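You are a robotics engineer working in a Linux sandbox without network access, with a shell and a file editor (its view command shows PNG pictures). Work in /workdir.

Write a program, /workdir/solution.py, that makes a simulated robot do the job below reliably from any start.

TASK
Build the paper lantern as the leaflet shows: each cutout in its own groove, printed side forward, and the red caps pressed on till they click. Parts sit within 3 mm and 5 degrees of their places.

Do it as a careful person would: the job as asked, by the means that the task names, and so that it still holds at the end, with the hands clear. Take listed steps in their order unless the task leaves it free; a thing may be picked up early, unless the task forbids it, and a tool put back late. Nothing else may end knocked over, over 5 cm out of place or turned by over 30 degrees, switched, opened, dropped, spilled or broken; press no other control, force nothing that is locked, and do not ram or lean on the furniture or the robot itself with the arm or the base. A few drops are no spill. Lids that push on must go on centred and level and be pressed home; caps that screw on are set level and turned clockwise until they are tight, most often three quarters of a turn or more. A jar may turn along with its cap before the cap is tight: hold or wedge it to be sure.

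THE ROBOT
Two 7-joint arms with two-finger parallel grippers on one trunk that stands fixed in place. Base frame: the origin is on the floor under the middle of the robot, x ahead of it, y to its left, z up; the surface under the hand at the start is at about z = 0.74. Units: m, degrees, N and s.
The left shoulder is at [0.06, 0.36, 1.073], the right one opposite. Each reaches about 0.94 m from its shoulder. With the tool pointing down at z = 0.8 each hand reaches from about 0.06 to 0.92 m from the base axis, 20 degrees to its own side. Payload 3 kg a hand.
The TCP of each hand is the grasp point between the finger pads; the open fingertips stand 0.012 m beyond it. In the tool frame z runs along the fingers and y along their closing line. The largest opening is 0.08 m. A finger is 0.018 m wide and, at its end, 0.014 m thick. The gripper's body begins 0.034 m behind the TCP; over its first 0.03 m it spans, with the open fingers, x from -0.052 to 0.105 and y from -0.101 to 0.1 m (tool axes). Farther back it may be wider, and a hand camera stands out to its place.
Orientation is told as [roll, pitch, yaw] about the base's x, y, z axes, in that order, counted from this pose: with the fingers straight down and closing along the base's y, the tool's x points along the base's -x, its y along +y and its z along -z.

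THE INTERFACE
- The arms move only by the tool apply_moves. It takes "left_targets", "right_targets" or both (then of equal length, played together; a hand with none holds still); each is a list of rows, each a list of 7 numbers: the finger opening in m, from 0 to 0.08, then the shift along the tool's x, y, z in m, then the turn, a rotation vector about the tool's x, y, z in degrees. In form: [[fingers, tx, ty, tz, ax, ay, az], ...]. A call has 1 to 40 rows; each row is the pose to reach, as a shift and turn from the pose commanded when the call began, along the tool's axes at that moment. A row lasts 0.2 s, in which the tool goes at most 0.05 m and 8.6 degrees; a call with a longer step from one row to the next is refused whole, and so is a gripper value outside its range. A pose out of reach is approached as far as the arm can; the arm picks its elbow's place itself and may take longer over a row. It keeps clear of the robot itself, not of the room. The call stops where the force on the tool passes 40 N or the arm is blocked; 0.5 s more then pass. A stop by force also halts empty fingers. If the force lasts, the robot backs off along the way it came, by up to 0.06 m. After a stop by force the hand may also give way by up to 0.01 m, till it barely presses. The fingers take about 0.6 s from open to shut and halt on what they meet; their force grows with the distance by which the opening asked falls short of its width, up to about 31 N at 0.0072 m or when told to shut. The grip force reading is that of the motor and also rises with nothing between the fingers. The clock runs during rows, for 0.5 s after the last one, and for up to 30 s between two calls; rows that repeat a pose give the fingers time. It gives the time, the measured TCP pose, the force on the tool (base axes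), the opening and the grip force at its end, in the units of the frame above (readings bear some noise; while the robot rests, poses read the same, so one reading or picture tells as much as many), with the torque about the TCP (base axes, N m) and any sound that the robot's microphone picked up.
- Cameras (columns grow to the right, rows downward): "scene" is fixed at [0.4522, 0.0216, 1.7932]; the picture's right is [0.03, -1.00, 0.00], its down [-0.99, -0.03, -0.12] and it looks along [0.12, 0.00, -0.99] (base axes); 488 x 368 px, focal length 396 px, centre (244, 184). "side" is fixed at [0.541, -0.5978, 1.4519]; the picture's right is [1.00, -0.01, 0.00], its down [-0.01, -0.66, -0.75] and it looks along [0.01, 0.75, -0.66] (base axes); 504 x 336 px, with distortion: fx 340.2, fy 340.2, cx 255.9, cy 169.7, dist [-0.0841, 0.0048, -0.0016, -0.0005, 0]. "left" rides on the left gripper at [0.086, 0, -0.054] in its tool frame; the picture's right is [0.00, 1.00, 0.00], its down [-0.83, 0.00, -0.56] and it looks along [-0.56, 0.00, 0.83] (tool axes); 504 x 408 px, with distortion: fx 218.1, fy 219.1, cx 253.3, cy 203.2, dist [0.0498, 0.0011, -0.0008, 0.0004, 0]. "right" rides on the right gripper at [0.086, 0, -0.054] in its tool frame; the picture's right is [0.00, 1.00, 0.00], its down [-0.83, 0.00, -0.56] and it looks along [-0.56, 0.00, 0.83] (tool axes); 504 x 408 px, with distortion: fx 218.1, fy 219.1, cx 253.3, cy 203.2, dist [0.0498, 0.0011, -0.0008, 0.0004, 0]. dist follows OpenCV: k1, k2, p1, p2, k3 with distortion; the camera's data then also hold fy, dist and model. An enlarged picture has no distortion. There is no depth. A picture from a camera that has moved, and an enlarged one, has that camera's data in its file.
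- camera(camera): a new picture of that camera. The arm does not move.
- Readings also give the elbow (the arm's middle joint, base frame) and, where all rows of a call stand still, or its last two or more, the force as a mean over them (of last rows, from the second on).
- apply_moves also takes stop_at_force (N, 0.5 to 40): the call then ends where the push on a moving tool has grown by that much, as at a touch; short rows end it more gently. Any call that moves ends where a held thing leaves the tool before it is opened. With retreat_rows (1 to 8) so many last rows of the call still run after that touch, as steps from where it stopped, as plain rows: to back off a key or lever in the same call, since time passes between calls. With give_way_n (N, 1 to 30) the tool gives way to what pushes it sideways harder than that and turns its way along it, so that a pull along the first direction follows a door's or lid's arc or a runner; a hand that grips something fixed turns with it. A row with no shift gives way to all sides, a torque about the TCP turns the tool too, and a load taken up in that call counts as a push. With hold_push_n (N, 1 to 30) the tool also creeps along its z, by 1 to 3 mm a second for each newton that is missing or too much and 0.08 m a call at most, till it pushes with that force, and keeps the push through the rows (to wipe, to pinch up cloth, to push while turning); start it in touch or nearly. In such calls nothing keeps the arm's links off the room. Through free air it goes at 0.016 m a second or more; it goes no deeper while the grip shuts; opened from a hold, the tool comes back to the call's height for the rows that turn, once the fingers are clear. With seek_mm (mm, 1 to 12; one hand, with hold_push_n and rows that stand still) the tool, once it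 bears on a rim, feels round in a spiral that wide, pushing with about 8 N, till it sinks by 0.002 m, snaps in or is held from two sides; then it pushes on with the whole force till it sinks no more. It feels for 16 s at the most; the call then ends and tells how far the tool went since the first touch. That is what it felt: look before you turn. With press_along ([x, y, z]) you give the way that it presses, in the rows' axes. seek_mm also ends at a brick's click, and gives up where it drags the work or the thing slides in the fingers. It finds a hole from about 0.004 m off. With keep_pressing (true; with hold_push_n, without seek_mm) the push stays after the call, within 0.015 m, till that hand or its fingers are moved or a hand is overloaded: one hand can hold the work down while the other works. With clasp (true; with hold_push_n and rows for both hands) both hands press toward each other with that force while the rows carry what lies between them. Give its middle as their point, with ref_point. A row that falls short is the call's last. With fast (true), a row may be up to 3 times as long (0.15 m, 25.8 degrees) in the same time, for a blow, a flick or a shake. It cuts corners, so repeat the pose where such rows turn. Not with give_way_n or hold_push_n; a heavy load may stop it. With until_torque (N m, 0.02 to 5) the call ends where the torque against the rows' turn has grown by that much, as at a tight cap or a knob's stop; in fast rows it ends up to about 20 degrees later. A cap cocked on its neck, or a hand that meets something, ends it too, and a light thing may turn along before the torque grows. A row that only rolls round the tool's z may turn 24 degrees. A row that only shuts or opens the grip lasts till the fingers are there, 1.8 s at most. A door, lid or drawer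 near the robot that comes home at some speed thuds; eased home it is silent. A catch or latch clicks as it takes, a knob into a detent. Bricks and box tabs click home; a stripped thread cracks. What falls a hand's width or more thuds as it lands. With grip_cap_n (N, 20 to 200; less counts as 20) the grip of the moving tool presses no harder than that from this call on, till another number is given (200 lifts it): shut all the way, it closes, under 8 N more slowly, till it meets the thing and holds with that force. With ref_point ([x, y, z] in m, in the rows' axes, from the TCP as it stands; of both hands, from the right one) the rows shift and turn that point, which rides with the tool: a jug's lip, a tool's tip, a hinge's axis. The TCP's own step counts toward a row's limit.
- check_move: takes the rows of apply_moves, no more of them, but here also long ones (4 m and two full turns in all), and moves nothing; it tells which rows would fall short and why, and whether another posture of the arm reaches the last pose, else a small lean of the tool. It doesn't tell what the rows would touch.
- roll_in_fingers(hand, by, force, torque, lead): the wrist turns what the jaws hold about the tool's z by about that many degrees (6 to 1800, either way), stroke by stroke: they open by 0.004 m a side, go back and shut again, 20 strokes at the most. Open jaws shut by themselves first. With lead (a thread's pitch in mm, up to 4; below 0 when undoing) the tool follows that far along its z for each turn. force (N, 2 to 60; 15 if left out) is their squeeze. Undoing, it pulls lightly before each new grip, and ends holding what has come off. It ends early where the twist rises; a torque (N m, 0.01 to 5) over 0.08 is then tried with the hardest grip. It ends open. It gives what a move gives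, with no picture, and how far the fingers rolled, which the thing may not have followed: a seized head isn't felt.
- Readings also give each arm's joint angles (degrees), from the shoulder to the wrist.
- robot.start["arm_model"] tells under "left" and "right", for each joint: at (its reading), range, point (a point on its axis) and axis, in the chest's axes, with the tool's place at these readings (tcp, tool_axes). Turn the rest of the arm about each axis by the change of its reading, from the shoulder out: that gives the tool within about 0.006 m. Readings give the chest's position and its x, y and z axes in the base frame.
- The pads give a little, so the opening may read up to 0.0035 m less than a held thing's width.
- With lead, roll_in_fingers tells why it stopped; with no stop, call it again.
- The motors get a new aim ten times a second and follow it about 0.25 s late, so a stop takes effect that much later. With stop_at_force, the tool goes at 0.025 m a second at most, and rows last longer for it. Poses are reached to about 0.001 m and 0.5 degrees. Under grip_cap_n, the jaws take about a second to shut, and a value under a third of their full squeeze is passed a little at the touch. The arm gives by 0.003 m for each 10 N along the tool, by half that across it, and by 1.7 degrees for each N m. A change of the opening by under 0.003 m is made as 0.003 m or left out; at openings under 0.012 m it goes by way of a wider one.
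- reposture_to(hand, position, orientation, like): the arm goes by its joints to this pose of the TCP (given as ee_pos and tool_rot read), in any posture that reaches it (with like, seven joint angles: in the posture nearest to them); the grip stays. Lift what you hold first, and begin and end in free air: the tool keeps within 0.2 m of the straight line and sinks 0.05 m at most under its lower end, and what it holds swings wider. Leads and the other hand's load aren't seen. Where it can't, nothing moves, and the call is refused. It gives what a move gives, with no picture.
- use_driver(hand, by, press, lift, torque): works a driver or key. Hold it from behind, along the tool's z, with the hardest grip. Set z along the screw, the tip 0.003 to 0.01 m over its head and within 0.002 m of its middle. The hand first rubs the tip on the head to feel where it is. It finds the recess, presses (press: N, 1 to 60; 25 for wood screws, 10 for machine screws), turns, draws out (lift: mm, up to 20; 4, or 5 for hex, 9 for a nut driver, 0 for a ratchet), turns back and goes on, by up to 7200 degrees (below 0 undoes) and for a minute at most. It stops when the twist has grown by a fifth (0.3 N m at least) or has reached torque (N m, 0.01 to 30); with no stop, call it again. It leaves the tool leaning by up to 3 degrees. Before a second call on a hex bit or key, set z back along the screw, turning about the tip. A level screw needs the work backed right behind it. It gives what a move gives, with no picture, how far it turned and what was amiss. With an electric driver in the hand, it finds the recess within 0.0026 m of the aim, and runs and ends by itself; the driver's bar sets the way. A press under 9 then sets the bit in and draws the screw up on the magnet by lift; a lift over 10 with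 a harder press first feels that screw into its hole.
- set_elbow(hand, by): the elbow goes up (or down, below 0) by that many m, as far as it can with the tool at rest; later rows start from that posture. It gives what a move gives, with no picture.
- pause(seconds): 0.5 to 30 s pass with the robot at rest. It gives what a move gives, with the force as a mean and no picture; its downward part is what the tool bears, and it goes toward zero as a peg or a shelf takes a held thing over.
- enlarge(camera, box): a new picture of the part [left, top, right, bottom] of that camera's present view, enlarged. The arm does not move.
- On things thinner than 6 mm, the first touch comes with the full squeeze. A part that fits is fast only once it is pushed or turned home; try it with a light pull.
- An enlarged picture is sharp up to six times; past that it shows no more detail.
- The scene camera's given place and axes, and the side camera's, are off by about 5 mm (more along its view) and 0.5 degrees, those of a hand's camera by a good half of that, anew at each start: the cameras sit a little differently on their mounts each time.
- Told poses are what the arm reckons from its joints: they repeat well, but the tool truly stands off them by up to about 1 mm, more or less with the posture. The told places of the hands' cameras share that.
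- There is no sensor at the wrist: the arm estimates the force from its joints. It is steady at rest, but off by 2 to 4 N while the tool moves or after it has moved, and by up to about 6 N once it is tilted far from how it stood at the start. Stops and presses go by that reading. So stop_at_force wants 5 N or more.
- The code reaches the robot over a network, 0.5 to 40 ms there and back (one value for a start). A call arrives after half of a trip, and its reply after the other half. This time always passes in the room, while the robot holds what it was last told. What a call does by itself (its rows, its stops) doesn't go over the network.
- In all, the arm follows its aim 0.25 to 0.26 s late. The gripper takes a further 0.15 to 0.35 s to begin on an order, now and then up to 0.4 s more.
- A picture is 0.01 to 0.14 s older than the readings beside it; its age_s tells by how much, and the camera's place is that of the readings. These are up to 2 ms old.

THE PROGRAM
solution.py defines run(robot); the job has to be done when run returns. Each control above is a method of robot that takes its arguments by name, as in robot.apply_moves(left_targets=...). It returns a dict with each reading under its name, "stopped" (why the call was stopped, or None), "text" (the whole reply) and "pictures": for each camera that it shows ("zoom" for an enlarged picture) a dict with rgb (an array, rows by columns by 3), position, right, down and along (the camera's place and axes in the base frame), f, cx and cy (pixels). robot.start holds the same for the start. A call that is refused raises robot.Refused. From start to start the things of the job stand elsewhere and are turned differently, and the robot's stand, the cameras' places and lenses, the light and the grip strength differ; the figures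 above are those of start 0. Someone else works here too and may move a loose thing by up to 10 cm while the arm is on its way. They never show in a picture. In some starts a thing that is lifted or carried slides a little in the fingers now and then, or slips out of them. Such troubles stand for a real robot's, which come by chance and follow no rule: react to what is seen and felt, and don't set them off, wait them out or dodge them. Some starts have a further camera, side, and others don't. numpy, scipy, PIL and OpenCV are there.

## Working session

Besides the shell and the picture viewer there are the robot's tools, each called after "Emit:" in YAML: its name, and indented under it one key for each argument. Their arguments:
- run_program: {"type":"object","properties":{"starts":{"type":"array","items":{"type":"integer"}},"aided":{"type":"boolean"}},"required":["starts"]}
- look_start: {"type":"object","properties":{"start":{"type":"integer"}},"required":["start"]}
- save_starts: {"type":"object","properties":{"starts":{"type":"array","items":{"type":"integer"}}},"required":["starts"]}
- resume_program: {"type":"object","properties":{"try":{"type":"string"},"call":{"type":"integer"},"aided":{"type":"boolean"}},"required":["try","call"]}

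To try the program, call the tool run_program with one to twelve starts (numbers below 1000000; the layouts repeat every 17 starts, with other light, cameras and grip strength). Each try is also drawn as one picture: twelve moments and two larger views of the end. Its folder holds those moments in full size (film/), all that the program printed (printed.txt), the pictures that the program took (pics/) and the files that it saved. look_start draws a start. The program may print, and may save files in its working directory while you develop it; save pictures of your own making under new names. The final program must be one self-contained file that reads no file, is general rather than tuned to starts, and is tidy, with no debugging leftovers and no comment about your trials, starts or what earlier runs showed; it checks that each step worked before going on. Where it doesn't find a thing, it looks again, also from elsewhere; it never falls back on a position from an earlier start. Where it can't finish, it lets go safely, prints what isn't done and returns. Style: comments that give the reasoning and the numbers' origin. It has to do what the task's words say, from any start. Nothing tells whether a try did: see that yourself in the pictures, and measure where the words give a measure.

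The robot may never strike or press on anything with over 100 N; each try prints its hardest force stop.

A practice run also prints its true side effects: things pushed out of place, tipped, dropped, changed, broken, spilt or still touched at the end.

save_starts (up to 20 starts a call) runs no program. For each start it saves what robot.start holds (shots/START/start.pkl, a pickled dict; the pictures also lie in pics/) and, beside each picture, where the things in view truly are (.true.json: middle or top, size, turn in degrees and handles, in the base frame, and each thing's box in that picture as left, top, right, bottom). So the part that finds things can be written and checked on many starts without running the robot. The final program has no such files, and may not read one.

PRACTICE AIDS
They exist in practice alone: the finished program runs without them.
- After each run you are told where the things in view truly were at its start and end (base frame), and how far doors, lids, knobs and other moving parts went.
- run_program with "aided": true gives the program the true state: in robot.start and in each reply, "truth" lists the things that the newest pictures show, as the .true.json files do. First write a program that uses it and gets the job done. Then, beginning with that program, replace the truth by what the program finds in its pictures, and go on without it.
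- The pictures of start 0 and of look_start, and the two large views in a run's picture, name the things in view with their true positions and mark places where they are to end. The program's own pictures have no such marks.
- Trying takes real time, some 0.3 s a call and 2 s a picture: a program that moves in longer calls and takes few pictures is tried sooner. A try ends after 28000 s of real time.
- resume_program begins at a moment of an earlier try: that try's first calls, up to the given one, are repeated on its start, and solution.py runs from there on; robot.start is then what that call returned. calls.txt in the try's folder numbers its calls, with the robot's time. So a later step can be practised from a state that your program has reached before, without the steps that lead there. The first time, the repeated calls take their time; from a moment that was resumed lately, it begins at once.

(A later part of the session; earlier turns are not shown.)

```bash
cd /workdir; cat src/60_builder.py; cat dev/hook.py dev/replay.py dev/grab.py dev/build.py dev/sumry.py dev/ctx.sh dev/sub.py
```

```text
# ----------------------------------------------------------------------------------------------
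# Building
# ----------------------------------------------------------------------------------------------

Plan = collections.namedtuple("Plan", "cost part hand grasp seat")    # grasp: in the part's axes
CROWDING = {0: np.inf, 2: 8.0, 4: 4.0, 8: 1.0, 14: 0.0}    # cost of each margin (mm)
ALIGNED = 0.6    # degrees. Any turn of the tool misses by about 0.3, so a smaller error is only made up for by a shift


def in_frame(x, y, z, yaws):
    return [upright(x * MM, y * MM, z * MM, yaw) for yaw in yaws]


def between_pads(kind, held):
    """The pads turn a part square to them and bring it to the middle."""
    axis = held[:3, 1] if kind is CARDS else held[:3, 2]
    squared = (0, np.sign(axis[1]), 0) if kind is CARDS else axis * (1, 0, 1)
    held = pose(rotation=swing(axis, unit(squared))) @ held
    return shifted(held, (0, -held[1, 3], 0))


class Builder:
    def __init__(self, robot):
        self.bench = Bench(robot)
        self.finder = Finder(self.bench)

    # -- Choosing the hand and the grip

    def letting_go(self, kind, held):
        """How far above its seat a part is let go. The fingers don't fit between the cards, so a
        card slides the last bit of its groove, from where the fingertips are 1.5 mm above them."""
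        if kind is not CARDS:
            return 0.0
        tips = apply(inverse(held), np.array([[-9, 0, FINGERTIP], [9, 0, FINGERTIP]]) * MM)
        return (CARD_HEIGHT + 1.5) * MM - tips[:, 2].min()

    def cheapest(self, hand, options, room, opening, limit=np.inf):
        """Of (cost, tool's pose, choice), the best (cost, choice) with strain and crowding added."""
        best = (limit, None)
        for cost, T, choice in sorted(((c + hand.strain(T), T, x) for c, T, x in options), key=lambda o: o[0]):
            if cost >= best[0]:
                break
            cost += CROWDING[room.clearance(hand, T, opening)]
            if cost < best[0]:
                best = (cost, choice)
        return best if best[1] is not None else (np.inf, None)

    def best_seat(self, hand, kind, held, seats, room, limit=np.inf):
        options = []
        for seat in seats:
            T = self.bench.frame.T @ seat @ inverse(held)
            cost = hand.strain(shifted(T, UP * (kind.entry + 14) * MM))
            options.append((cost, shifted(T, UP * self.letting_go(kind, held)), seat))
        return self.cheapest(hand, options, room, (kind.width + 9) * MM, limit)

    def plan(self, parts, seats):
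        """The easiest way to bring one of these parts to one of these seats."""
        best = Plan(np.inf, None, None, None, None)
        for part in parts:
            kind, room = part.kind, self.bench.room(part)
            for (grip, cost), hand in itertools.product(sorted(kind.grips, key=lambda g: g[1]), self.bench.hands):
                cost += 1.0 * gap(hand.T, part.T)[0]
                if cost >= best.cost:
                    continue
                options = [(c, part.T @ turned @ grip, turned @ grip) for turned, c in kind.turns]
                taking, grasp = self.cheapest(hand, options, room, (kind.width + kind.room) * MM, best.cost - cost)
                if grasp is not None:
                    setting, seat = self.best_seat(hand, kind, inverse(grip), seats, room, best.cost - cost - taking)
                    if seat is not None:
                        best = Plan(cost + taking + setting, part, hand, grasp, seat)
        if best.part is None:
            raise Trouble(f"neither hand can bring the {parts[0].name} to its place")
        return best

    # -- Taking a part

    def take(self, plan):
        bench, part, hand, kind = self.bench, plan.part, plan.hand, plan.part.kind
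        corners = apply(part.T, part.shape.bounds)
        bench.rise(hand)
        hand.opening = (kind.width + kind.room) * MM
        bench.travel(hand, shifted(part.T @ plan.grasp, UP * 0.09))
        views = [hand.look(corners)]
        for body in filter(None, (part.stand, part)):
            if not bench.refit(views, body, 6):
                raise Trouble(f"the {body.name} isn't where it was", body)
        # 40 mm up, the fingertips are still above the part.
        if not hand.move(shifted(part.T @ plan.grasp, UP * 0.04), rest=2, stop_at_force=TOUCH):
            raise Trouble(f"something is in the way above the {part.name}")
        views.append(hand.look(corners))
        if not (bench.refit(views[-1:], part, enough=0.55) and bench.refit(views, part)):
            raise Trouble(f"the {part.name} isn't where it was", part.stand or part)
        grasp = part.T @ plan.grasp
        if not (hand.move(shifted(grasp, UP * 0.025)) and hand.move(grasp, rest=2, stop_at_force=TOUCH)):
            raise Trouble(f"something is in the way at the {part.name}")
        hand.set_opening(0.0)
        # The pads give by up to 3.5 mm. On nothing they read 0.2 to 0.9 mm.
        if not kind.width - 4 < hand.width / MM < kind.width + 1.5:
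            hand.set_opening((kind.width + kind.room) * MM)
            raise Trouble(f"the fingers missed the {part.name}")
        part.loosen(kind.slack, between_pads(kind, inverse(hand.reading()) @ part.T))
        part.hand, part.stand, part.seat, part.shown = hand, None, None, False
        hand.held, hand.took_at = part, hand.T
        bench.rise(hand)

    # -- Watching the part in the fingers. It can only slide between the pads: along x, along z and about y

    def measure_load(self, hand, view):
        """Check the held part against its pose at the grasp (`prior`), and search for it if it has slid."""
        part = hand.held
        view.blockers.remove(part)
        # The depth of a small thing shows poorly in one picture, so the grasp's pose counts for much.
        twin = Body(joined([(part.shape, part.prior)]), np.eye(4), (0.7, 0.4, 0.4, 0.5, 1, 0.5), hand, part.name)
        fit([view], [twin], reaches=(1.2, 0.8, 0.4))
        if twin.support < 0.7:
            for reach, step, blur in ((12, 1.5, 0.9), (1.5, 0.5, 0.3)):
                moves = grid_moves(spread(reach / 2, step), z=spread(reach, step), about_y=spread(2 * reach, 2 * step))
                snap([view], twin, moves, blur)
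            fit([view], [twin.loosen((2, 0.4, 2, 0.5, 4, 0.5))], reaches=(1.5, 1, 0.6, 0.4))
            if twin.support < 0.6:
                raise Trouble(f"the {part.name} can't be made out in the fingers")
            part.loosen(part.slack, twin.T @ part.prior)
        else:
            part.T = twin.T @ part.prior

    def card_in_place(self, hand, view):
        """The hand's camera sees its card edge-on: all that tells is where the near end's two corners are."""
        card = hand.held
        view.blockers.remove(card)
        x = np.sign((inverse(card.T) @ MOUNT)[0, 3]) * CARD_HALF
        lines = [((x, y - 0.2, z), (x, y + 0.2, z)) for y in (-0.4, 0, 0.4) for z in (0, CARD_HEIGHT)]
        corners = Body(Shape(lines=lines), card.prior, (0.6, 0.01, 0.6, 0.01, 0.2, 0.01), hand, "corners")
        fit([view], [corners], reaches=(1.5, 0.8))
        card.T = corners.T
        return corners.support > 0.8

    def show_card(self, hand):
        """Hold the card before the other hand's camera, which sees its face and so how it has slid."""
        bench, card = self.bench, hand.held
        other = bench.other(hand)
        bench.travel(hand, pose((0.42, 0.06 * hand.sign, 1.08), FINGERS_DOWN))
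        bench.travel(other, eye_pose(np.array([0.42, 0.30 * other.sign, 1.17]), -90 * other.sign, -20), alone=False)
        twin = Body(joined([(CARD, card.T)]), hand.reading(), name=card.name)
        view = other.look(apply(twin.T, twin.shape.bounds), margin=25)
        holder = [Body(gripper_shape(1), twin.T), Body(HAND_REST, twin.T)]
        for reach, step, blur in ((16, 2, 1.5), (2, 0.5, 0.5)):
            snap([view], twin, grid_moves(spread(reach / 2, step), z=spread(reach, step),
                                          about_y=spread(1.25 * reach, step)), blur, holder)
        fit([view], [twin.loosen((3, 0.7, 3, 0.2, 2, 0.2))], holder, (2, 1, 0.6))
        if twin.support < 0.6:
            raise Trouble(f"the {card.name} can't be made out in the fingers")
        card.loosen(card.slack, between_pads(CARDS, inverse(hand.reading()) @ twin.T @ card.T))

    # -- Setting it in

    def sight(self, hand, seat, reach=0.0):
        """Measure the frame and the held part in the same pictures, so that the camera's errors cancel."""
        bench, part, frame = self.bench, hand.held, self.bench.frame
        load = apply(hand.T @ part.T, part.shape.bounds)
        views = [hand.look(np.vstack([load, apply(frame.T, FRAME.bounds)]))]
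        if part.kind is CARDS:
            end = np.sign((inverse(part.T) @ MOUNT)[0, 3])
            near = np.array([[end * CARD_HALF, 0, 0], [end * CARD_HALF, 0, CARD_HEIGHT]]) * MM
            views.append(hand.look(apply(hand.T @ part.T, near), 25))
        else:
            views.append(hand.look(np.vstack([load, apply(frame.T @ seat, part.shape.bounds)]), 25))
        self.locate_frame(views, reach)
        if part.kind is not CARDS:
            self.measure_load(hand, views[-1])
        elif not self.card_in_place(hand, views[-1]) and not part.shown:
            before = part.prior
            self.show_card(hand)
            # If it hasn't slid, its corners just don't show against what lies behind them.
            distance, angle = gap(before, part.prior)
            part.shown = distance < 2 * MM and angle < 0.7
            return False
        return True

    def locate_frame(self, views, reach):
        bench = self.bench
        roofed = any(p.kind is ROOFS for p in bench.riders(bench.frame))    # then mostly its dim lower edges show
        if not bench.refit(views, bench.frame, reach, FLAT, 0.5 if roofed else 0.65):
            raise Trouble("the frame isn't where it was", bench.frame)

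    def above(self, hand, seat, height, aside=0.0):
        """The tool's pose that holds its part so many mm over the seat, and aside along the cards."""
        place, held = self.bench.frame.T @ pose((aside * MM, 0, height * MM)) @ seat, hand.held.T
        if gap(hand.T @ held, place)[1] > ALIGNED:
            return place @ inverse(held)
        return shifted(hand.T, place[:3, 3] - (hand.T @ held)[:3, 3])

    def aim(self, hand, seats):
        """Bring the held part to 6 mm over the place where it enters the frame, and say which seat that is."""
        bench, part = self.bench, hand.held
        seat, far, height = None, True, part.kind.entry + 6
        for _ in range(10):
            if far:
                seat = self.best_seat(hand, part.kind, part.T, seats, bench.room())[1]
                if seat is None:
                    raise Trouble(f"the {hand.side} hand can't bring the {part.name} to its place")
                bench.travel(hand, self.above(hand, seat, height))
            elif not hand.move(self.above(hand, seat, height), rest=2, stop_at_force=TOUCH):
                raise Trouble(f"something is in the way above the {part.name}'s place")
            far = not self.sight(hand, seat, 6 * far)
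            distance, angle = gap(hand.T, self.above(hand, seat, height))
            if not far and distance < 1.5 * MM and angle < ALIGNED:
                return seat
        raise Trouble(f"the {part.name} can't be lined up")

    def set_in(self, hand, seats, aside):
        """Lower the held part onto its seat and let go."""
        bench, part, kind = self.bench, hand.held, hand.held.kind
        seat = self.aim(hand, seats)
        end = self.letting_go(kind, part.T) / MM
        hand.move(self.above(hand, seat, kind.entry + 5, aside), rest=1)
        # All but the cards go on till they touch down. A cap rubs on its pin, so it may push harder.
        hand.clicks = 0
        hand.move(self.above(hand, seat, end - 3 * (kind is not CARDS), aside), step=0.005,
                  stop_at_force=2 * TOUCH if kind is CAPS else TOUCH)
        short = (inverse(bench.frame.T @ seat) @ hand.reading() @ part.T)[2, 3] / MM - end
        if short > (5 if kind is CAPS else 2.5):
            part.shown = False    # the knock may have turned it in the fingers
            hand.move(shifted(hand.T, UP * (kind.entry + 6 - end - short) * MM), step=0.01)
            raise Trouble(f"the {part.name} caught {short:.0f} mm short of its seat")
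        if kind is CAPS and not hand.clicks:
            hand.move(hand.T, rest=8, hold_push_n=25)
        hand.forget_load()
        part.seat, part.T, part.clicked = seat, bench.frame.T @ seat, hand.clicks > 0
        hand.set_opening(max(kind.width + 9, 14) * MM)
        return part

    # -- Checking, and pressing home what isn't

    def seated(self, part):
        """Look whether a part that was let go sits at its place: aslant across the cards, so that its height shows."""
        bench, frame = self.bench, self.bench.frame
        close = bench.look_at(part, 25, heading(frame.T) + np.array([60, 90, 120, 240, 270, 300]), distance=0.25)
        hand = next(h for h in bench.hands if h.mount is close.mount)
        self.locate_frame([close, hand.look(apply(frame.T, FRAME.bounds))], 3)
        place = frame.T @ part.seat
        part.loosen(part.kind.slack, place)
        found = bench.refit([close], part, 0, enough=0.6)
        seen, part.T = part.T, place
        return found and gap(seen, place)[0] < 3 * MM and angle_between(seen[:3, 2], place[:3, 2]) < 4

    def press(self, part, force):
        """Push on the top of a part in the frame with shut fingertips."""
        bench = self.bench
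        top = bench.frame.T @ part.seat @ pose((0, 0, part.shape.bounds[:, 2].max() + FINGERTIP * MM))
        poses = [top @ tool_at(0, 0, spin, 0) for spin in range(0, 360, 30)]
        _, hand, T = min(((h.strain(T) + gap(h.T, T)[0], h, T) for h in bench.hands for T in poses), key=lambda o: o[0])
        bench.rise(hand)
        hand.opening, hand.clicks = 0.0, 0
        bench.travel(hand, shifted(T, UP * 0.03))
        hand.move(shifted(T, UP * -2 * MM), step=0.005, stop_at_force=TOUCH)
        hand.move(hand.T, rest=10, hold_push_n=force)
        part.clicked |= hand.clicks > 0
        hand.move(shifted(hand.T, UP * 0.04))

    def confirm(self, part):
        """Make sure of a part that has been set in. If it isn't there after all, it counts as lost."""
        if part.kind is CAPS and not part.clicked:
            self.press(part, 30)
        if not self.seated(part):
            if part.kind is not TEALIGHTS:    # whose top is its flame
                self.press(part, 10)
            if not self.seated(part):
                part.seat = None
                raise Trouble(f"the {part.name} doesn't sit in its place", part)
        if part.kind is CAPS and not part.clicked:
            raise Trouble("the cap didn't click")

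    # -- The leaflet's steps

    def install(self, name, seats):
        """Bring one part of this name to one of those seats that are free. After a trouble, go on from what is left."""
        bench = self.bench
        taken = [p.seat for p in bench.parts if p.name == name and p.seat is not None]
        seats = [s for s in seats if all(gap(s, other)[0] > 0.01 for other in taken)]
        part = trouble = None
        # A card has 0.9 mm to spare at each end. If it keeps catching, the later attempts aim beside the middle.
        for aside in (0, 0, 0, 0.7, -0.7, 0, 1.4, -1.4):
            try:
                if trouble:
                    print(f"Trying again, since {trouble}.")
                    if trouble.lost:
                        self.finder.find_again(trouble.lost)
                if not part or part.seat is None:
                    if not any(h.held for h in bench.hands):
                        self.take(self.plan([p for p in bench.parts if p.name == name and p.seat is None], seats))
                    part = self.set_in(next(h for h in bench.hands if h.held), seats, aside)
                return self.confirm(part)
            except Trouble as latest:
                trouble = latest
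        raise trouble

    def build(self):
        around = range(0, 360, 10)
        rings = [T for s in (-1, 1) for T in in_frame(s * RING_X, RING_Y, FLOOR, around)]
        pins = [T for s in (-1, 1) for T in in_frame(s * PIN_X, 0, WALL_TOP + ROOF_PLATE, around)]
        grooves = [(name, in_frame(0, (3 - i) * GROOVE_PITCH, FLOOR, [0])) for i, name in enumerate(CARD_ORDER)]
        steps = [("tealight", rings)] * 2 + grooves + [("roof", in_frame(0, 0, WALL_TOP, (0, 180)))] + [("cap", pins)] * 2
        try:
            self.finder.survey()
            while steps:
                self.install(*steps[0])
                del steps[0]
            print("The lantern is built.")
        except Trouble as trouble:
            print(f"Stopping, since {trouble}. Not in place: {', '.join(name for name, _ in steps)}.")
        for hand in sorted(self.bench.hands, key=lambda h: not h.held):
            try:
                self.withdraw(hand)
            except Trouble as trouble:
                print(f"The {hand.side} hand isn't clear, since {trouble}.")

    def withdraw(self, hand):
        """Put back what the hand still holds, and park it."""
        if hand.held:
            self.bench.travel(hand, hand.took_at)
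            hand.move(hand.took_at, step=0.01, stop_at_force=TOUCH)
            hand.set_opening((hand.forget_load().kind.width + 9) * MM)
        self.bench.park(hand)


def run(robot):
    Builder(robot).build()

# ---- development only: log, record and draw ----
import pickle as _pk, time as _tm, os as _os, traceback as _tb, sys as _sys
_LOG = open(_os.environ.get('HOOKLOG', 'log.txt'), 'w'); _REC = []; _VIEWS = []; _ST = {'t': 0.0, 'n': 0, 'truth': {}}
def _log(*a): print(f"{_ST['n']:3d} {_ST['t']:5.1f}", *a, file=_LOG, flush=True)
def _v(x, n=1): return '[' + ' '.join(f'{v:.{n}f}' for v in np.ravel(x)) + ']'
def _p6(T): return _v(T[:3, 3] * 1000) + _v(rotvec(T))
class _Spy:
    def __init__(s, robot): s.r = robot; s.start = robot.start; s.Refused = robot.Refused; _REC.append(('start', None, s.pack(robot.start)))
    def pack(s, o):
        o = dict(o)
        if 'pictures' in o: o['pictures'] = {k: {**p, 'rgb': cv2.imencode('.png', np.ascontiguousarray(p['rgb']))[1]} for k, p in o['pictures'].items()}
        return o
    def __getattr__(s, name):
        def call(**kw):
            o = getattr(s.r, name)(**kw); _ST['n'] += 1; _ST['t'] = o.get('time_s', _ST['t'])
            if not _os.environ.get('HOOKLOG'): _REC.append((name, kw, s.pack(o)))
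            if name not in ('enlarge', 'camera'):
                side = 'left' if 'left_targets' in kw or kw.get('hand') == 'left' else 'right'
                extra = {k: v for k, v in kw.items() if 'targets' not in k}
                words = [l for l in o['text'].splitlines() if not l.startswith(('left_', 'right_', 'chest', 'time_s')) and 'joints allow' not in l]
                rows = kw.get(side + '_targets', [[0] * 7])
                _log('   ', name[:5], side[0], len(rows), _v(np.array(rows[-1][:4]) * 1000), extra or '', '->', _v(np.array(o[side + '_ee_pos']) * 1000), 'F', _v(o[side + '_force']), 'w %.1f g %.0f' % (o[side + '_width'] * 1000, o[side + '_grasp_force']), ' | '.join(words).split(';')[0].replace('the force on the tool changed by as much as was asked', 'touch')[:200])
            return o
        return call
_View_init = View.__init__
def _vi(self, *a, **k):
    _View_init(self, *a, **k); self.number = _ST['n']
View.__init__ = _vi
_fit = fit
def fit(views, bodies, others=(), reaches=(4, 2, 1, 0.5), also_free=()):
    before = [b.T for b in bodies]
    O = _fit(views, bodies, others, reaches, also_free)
    for b, T in zip(bodies, before):
        _log('  fit', [v.number for v in views], b.name, '%.2f/%d' % (b.support, b.seen), 'moved', _p6(inverse(T) @ b.T), 'at', _v(b.T[:3, 3] * 1000), '%.1f tilt %.1f' % (heading(b.T), angle_between(b.T[:3, 2], -UP if b.hand else UP)))
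    if _os.environ.get('HOOKDRAW'):
        for v in views:
            im = getattr(v, 'drawn', {}); v.drawn = im
            for b in bodies: im[b.name] = [(o.in_picture()[0], (np.abs(o.residuals()[0]) < 2.5 * o.residuals()[1]) & (o.quality > .15)) for o in O if o.view is v and o.body is b]
            pic = cv2.resize(np.ascontiguousarray(v.rgb), None, fx=2, fy=2, interpolation=cv2.INTER_CUBIC)
            for lst in im.values():
                for px, ok in lst:
                    for p, k in zip(px, ok): cv2.circle(pic, tuple(int(c) for c in ((p + .5) * 2 - .5) * 16), 20, (0, 255, 0) if k else (255, 0, 255), -1, cv2.LINE_AA, 4)
            cv2.imwrite('%s/%03d.jpg' % (_os.environ['HOOKDRAW'], v.number), pic[..., ::-1])
    return O
def _wrap(cls, name, show=None):
    f = getattr(cls, name)
    def g(self, *a, **k):
        if not show: _log(name, *[getattr(x, 'name', getattr(x, 'side', x if isinstance(x, str) else '')) for x in a])
        t = _tm.process_time(); r = f(self, *a, **k)
        if show: _log(name, show(self, r, *a), 'cpu %.1f' % (_tm.process_time() - t))
        return r
    setattr(cls, name, g)
_wrap(Builder, 'plan', lambda s, p, *a: f"{p.part.name} {p.hand.side} cost {p.cost:.1f} grasp {_v(p.grasp[:3, 3] * 1000)} lean {angle_between(p.grasp[:3, 2], -UP):.0f} seat {_v(p.seat[:3, 3] * 1000)} {heading(p.seat):.0f}")
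_wrap(Finder, 'calibrate', lambda s, r: ' '.join(_p6(inverse(MOUNT) @ h.mount.T) + _v(h.base[:3, 3] * 1000) for h in s.bench.hands))
for _c, _n in ((Builder, 'take'), (Builder, 'set_in'), (Builder, 'show_card'), (Builder, 'press'), (Finder, 'survey'), (Finder, 'examine'), (Finder, 'find_again')):
    _wrap(_c, _n)
_Trouble_init = Trouble.__init__
def _ti(self, *a):
    _log('TROUBLE', a[0]); _Trouble_init(self, *a)
Trouble.__init__ = _ti
_run = run
def run(robot):
    try:
        _run(_Spy(robot))
    except BaseException:
        _log(_tb.format_exc()); raise
    finally:
        _log('end cpu %.0f' % _tm.process_time())
        if not _os.environ.get('HOOKLOG'): _pk.dump(_REC, open('rec.pkl', 'wb'))
_play = Hand.play
def _pl(self, poses, **o):
    r = _play(self, poses, **o)
    b = _ST.get('b')
    if self.held and b and _ST.get('seat') is not None:
        A = inverse(b.frame.T @ _ST['seat']) @ self.reading() @ self.held.T; A = pose(rotation=_ST['seat'][:3, :3]) @ A @ pose(rotation=_ST['seat'][:3, :3].T)
        if np.linalg.norm(A[:2, 3]) < .01: _log('      off seat', _p6(A))
    return r
Hand.play = _pl
_above = Builder.above
def _ab(self, hand, seat, *a):
    _ST['b'], _ST['seat'] = self.bench, seat; return _above(self, hand, seat, *a)
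Builder.above = _ab
_wrap(Builder, 'seated', lambda s, r, p: f"{p.name} {r}")
class Lost(Exception): pass
_run2 = run
def run(robot):
    try: _run2(robot)
    except Lost: print('card lost')
"""replay.py RUN: run the present source on a recorded try; log in v/log.txt, overlays in v/o/"""
import sys,os,glob,pickle,shutil,cv2
shutil.rmtree('/workdir/v/o',ignore_errors=True); os.makedirs('/workdir/v/o')
os.environ['HOOKLOG']='/workdir/v/log.txt'; os.environ['HOOKDRAW']='/workdir/v/o'
for f in sorted(glob.glob('/workdir/src/[0-9]*.py'))+['/workdir/dev/hook.py']: exec(compile(open(f).read(),f,'exec'))
def unpack(o):
    if 'pictures' in o: o=dict(o,pictures={k:{**p,'rgb':cv2.imdecode(p['rgb'],1)} for k,p in o['pictures'].items()})
    return o
class End(BaseException): pass
class Fake:
    class Refused(Exception): pass
    def __init__(s,rec,stop): s.rec=rec; s.i=0; s.start=unpack(rec[0][2]); s.stop=stop
    def __getattr__(s,name):
        def call(**kw):
            s.i+=1
            if s.i>=len(s.rec) or s.i>s.stop or s.rec[s.i][0]!=name: print('replay ends at',s.i,name); raise End
            return unpack(s.rec[s.i][2])
        return call
if __name__=='__main__':
    try: run(Fake(pickle.load(open(glob.glob('/workdir/runs/'+sys.argv[1]+'/rec.pkl')[0],'rb')),int(sys.argv[2]) if sys.argv[2:] else 1e9))
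    except End: pass
"""helpers: run a replay and keep the views and fits"""
import sys,os; sys.path.insert(0,'/workdir/dev')
exec(open('/workdir/dev/replay.py').read().split("if __name__")[0])
os.environ['HOOKDRAW']=''
FITS=[]
_f2=fit
def fit(views,bodies,others=(),reaches=(4,2,1,.5),also_free=()):
    O=_f2(views,bodies,others,reaches,also_free)
    FITS.append((list(views),[(b.name,b.T,b.hand,b.shape,b.support) for b in bodies],[Body(o.shape,o.T,hand=o.hand,name=o.name) for o in others]))
    return O
def replay(run_,stop=1e9):
    try: run(Fake(pickle.load(open(glob.glob('/workdir/runs/'+run_+'/rec.pkl')[0],'rb')),stop))
    except End: pass
src=open('/workdir/dev/lib.py').read().split('\n',2)[2]
exec(src)
"""build.py [extra files...]: concatenate src (and dev-only extras) into solution.py"""
import glob,sys
parts=[open(f).read() for f in sorted(glob.glob('/workdir/src/[0-9]*.py'))]+[open(f).read() for f in sys.argv[1:]]
text='\n'.join(parts)
compile(text,'solution.py','exec')
open('/workdir/solution.py','w').write(text)
print(len(text.splitlines()),'lines')
"""sumry.py RUNPREFIX: events of each try"""
import sys,glob,re
for d in sorted(glob.glob('/workdir/runs/'+sys.argv[1]+'*')):
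    print('==',d.split('/')[-1])
    for l in open(d+'/log.txt'):
        l=l.rstrip()
        m=re.search(r' (\d\.\d\d)/(\d+) ',l)
        if 'TROUBLE' in l or 'show_card' in l or 'end cpu' in l or 'Error' in l: print(l[:150])
        elif 'heard' in l or 'out of reach' in l: print(l[:10],l[l.index('->'):][:170])
        elif m and float(m[1])<.8 and 'card 0' not in l and float(l.split()[1])>100: print(l[:150])
#!/bin/bash
# ctx.sh RUN PATTERN before after [nth]
grep -m${5:-1} -B$3 -A$4 "$2" /workdir/runs/$1/log.txt | tail -$(($3+$4+1)) | sed 's/apply //; s/stop_at_force/sf/; s/   */ /g; s/stopped in row/row/' | cut -c1-${W:-175}
def sub(p,*pairs):
    p='/workdir/src/'+p; s=open(p).read()
    for a,b in zip(pairs[::2],pairs[1::2]):
        assert a in s,(p,a); s=s.replace(a,b)
    open(p,'w').write(s)
def between(p,a,b,new):
    p='/workdir/src/'+p; s=open(p).read(); i=s.index(a); j=s.index(b,i) if b else len(s)
    open(p,'w').write(s[:i]+new+s[j:])
```

```bash
cd /workdir; (time python dev/replay.py 016_start7 28) 2>&1 | tail -4; grep -E "calibrate|fit" v/log.txt | cut -c1-170 | tail -22; for r in 016_start2 015_start6 016_start9; do echo "== $r"; W=230 dev/ctx.sh $r "slipped" 7 0; done
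```

```text
real	0m1.033s
user	0m0.793s
sys	0m0.184s
== 016_start2
293 474.7 show_card right
294 478.3 r 14 [0.0 105.8 202.2 -67.5] -> [418.4 -58.7 1080.3] F [-0.2 -0.4 -2.4] w 1.0 g 28 hardest press of base, trunk or arm so far: 36 N | stops so far: 9
295 479.6 l 17 [14.0 -90.0 -189.0 -45.4] -> [344.1 358.0 1109.9] F [0.3 -0.7 -0.7] w 14.3 g 0 the left forearm leant on something, up to 24 N | hardest press of base, trunk or arm so far: 36 N | stops so far: 10 | row 4 (left hand
295 479.6 TROUBLE the left hand was stopped on its way
295 479.6 set_in right 
296 481.2 l 5 [14.0 23.0 26.8 5.4] -> [328.6 389.3 1103.4] F [0.3 0.2 -0.3] w 14.3 g 0 the left forearm leant on something, up to 6 N | hardest press of base, trunk or arm so far: 36 N | stops so far: 10
297 482.8 r 14 [0.0 -198.4 112.0 67.6] -> [493.1 -17.9 1056.0] F [-0.5 -1.6 -0.1] w 0.0 g 20 hardest press of base, trunk or arm so far: 36 N | stops so far: 10 | row 5 (right hand): the held thing left the tool
297 482.8 TROUBLE the gate slipped out of the fingers
== 015_start6
199 322.8 fit [197, 199] mountain 1.00/203 moved [-0.1 0.1 -0.4][0.2 0.0 -0.0] at [746.6 -149.6 753.5] -90.0 tilt 0.1
200 323.6 r 1 [22.1 0.2 0.2 15.2] -> [746.0 -164.4 879.6] F [0.5 -0.9 0.7] w 22.2 g 0 
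201 325.5 r 3 [22.1 0.1 0.1 25.1] {'sf': 8.0} -> [745.3 -164.7 854.0] F [0.6 -0.5 0.2] w 22.2 g 0 
202 326.4 r 1 [0.0 0.0 0.0 0.0] -> [745.2 -164.8 854.0] F [1.6 -0.9 0.9] w 1.4 g 21 
203 328.3 r 7 [0.0 -1.0 0.2 -158.5] -> [744.7 -163.4 1012.8] F [0.3 -0.2 -1.0] w 1.4 g 21 
203 328.3 set_in right 
204 329.8 r 15 [0.0 -256.5 126.9 2.3] -> [703.4 -79.2 1012.3] F [1.6 -1.7 0.7] w 0.0 g 16 heard: thud | row 5 (right hand): the held thing left the tool
204 329.8 TROUBLE the mountain slipped out of the fingers
== 016_start9
 78 136.8 fit [76, 78] tealight 1.00/255 moved [0.0 -0.0 -0.0][0.0 -0.0 -0.0] at [572.2 -29.0 747.9] -0.0 tilt 0.2
 79 137.8 l 1 [50.9 -2.3 0.3 15.1] -> [572.7 -29.7 795.3] F [1.2 0.7 1.0] w 50.9 g 0 
 80 139.7 l 3 [50.9 -3.2 0.1 24.8] {'sf': 8.0} -> [573.1 -29.0 770.0] F [0.5 0.8 2.1] w 50.9 g 0 
 81 140.8 l 1 [0.0 0.0 0.0 0.0] -> [573.1 -29.0 770.0] F [0.4 0.9 1.9] w 35.3 g 22 
 82 142.7 l 7 [0.0 21.6 -0.1 -162.6] -> [573.0 -30.2 934.2] F [1.4 0.9 -0.9] w 35.3 g 22 
 82 142.7 set_in left 
 83 145.6 l 14 [0.0 217.5 1.2 29.1] -> [573.4 188.8 935.1] F [1.2 0.6 0.9] w 0.0 g 13 heard: thud | row 13 (left hand): the held thing left the tool
 83 145.6 TROUBLE the tealight slipped out of the fingers
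```

```bash
cd /workdir; grep -l "slipped" runs/*/log.txt | while read f; do echo $f; grep -B3 "slipped" $f | grep apply | sed 's/apply //; s/   */ /g' | cut -c1-260; done; ls runs | tail -30 | tr '\n' ' '
```

```text
runs/014_start1/log.txt
293 449.8 l 3 [42.0 0.0 0.0 25.0] {'stop_at_force': 8.0} -> [543.6 319.3 767.6] F [-1.3 1.3 1.5] w 42.1 g 0 
294 450.9 l 1 [0.0 0.0 0.0 0.0] -> [543.6 319.3 767.7] F [-1.9 1.3 3.0] w 24.7 g 41 
295 452.9 l 7 [0.0 -0.1 -0.3 -166.5] -> [543.9 319.5 933.9] F [-2.7 1.3 -0.7] w 0.0 g 32 stopped in row 7 (left hand): the held thing left the tool
runs/015_start6/log.txt
203 328.3 r 7 [0.0 -1.0 0.2 -158.5] -> [744.7 -163.4 1012.8] F [0.3 -0.2 -1.0] w 1.4 g 21 
204 329.8 r 15 [0.0 -256.5 126.9 2.3] -> [703.4 -79.2 1012.3] F [1.6 -1.7 0.7] w 0.0 g 16 heard: thud | stopped in row 5 (right hand): the held thing left the tool
runs/016_start12/log.txt
 58 102.9 l 3 [50.9 0.4 0.1 25.1] {'stop_at_force': 8.0} -> [540.5 -51.2 768.2] F [-0.9 -0.5 1.5] w 51.0 g 0 
 59 104.5 l 1 [0.0 0.0 0.0 0.0] -> [540.5 -51.1 768.2] F [-0.9 -0.5 1.5] w 35.6 g 28 
 60 106.0 l 7 [0.0 -0.9 0.3 -163.7] -> [540.7 -50.7 875.6] F [-0.6 0.0 -1.3] w 0.0 g 10 stopped in row 5 (left hand): the held thing left the tool
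runs/016_start2/log.txt
296 481.2 l 5 [14.0 23.0 26.8 5.4] -> [328.6 389.3 1103.4] F [0.3 0.2 -0.3] w 14.3 g 0 the left forearm leant on something, up to 6 N | hardest press of base, trunk or arm so far: 36 N | stops so far: 10
297 482.8 r 14 [0.0 -198.4 112.0 67.6] -> [493.1 -17.9 1056.0] F [-0.5 -1.6 -0.1] w 0.0 g 20 hardest press of base, trunk or arm so far: 36 N | stops so far: 10 | stopped in row 5 (right hand): the held thing left the tool
runs/016_start9/log.txt
 82 142.7 l 7 [0.0 21.6 -0.1 -162.6] -> [573.0 -30.2 934.2] F [1.4 0.9 -0.9] w 35.3 g 22 
 83 145.6 l 14 [0.0 217.5 1.2 29.1] -> [573.4 188.8 935.1] F [1.2 0.6 0.9] w 0.0 g 13 heard: thud | stopped in row 13 (left hand): the held thing left the tool
009_start18 009_start19 009_start21 009_start22 009_start23 009_start24 009_start27 009_start28 009_start32 010_start0 011_start0 012_start0 013_start0 013_start1 014_start0 014_start1 015_start2 015_start6 016_start10 016_start11 016_start12 016_start13 016_start14 016_start15 016_start16 016_start2 016_start5 016_start7 016_start8 016_start9 
```

```bash
cd /workdir; python dev/build.py dev/hook.py
```

```text
1692 lines
```

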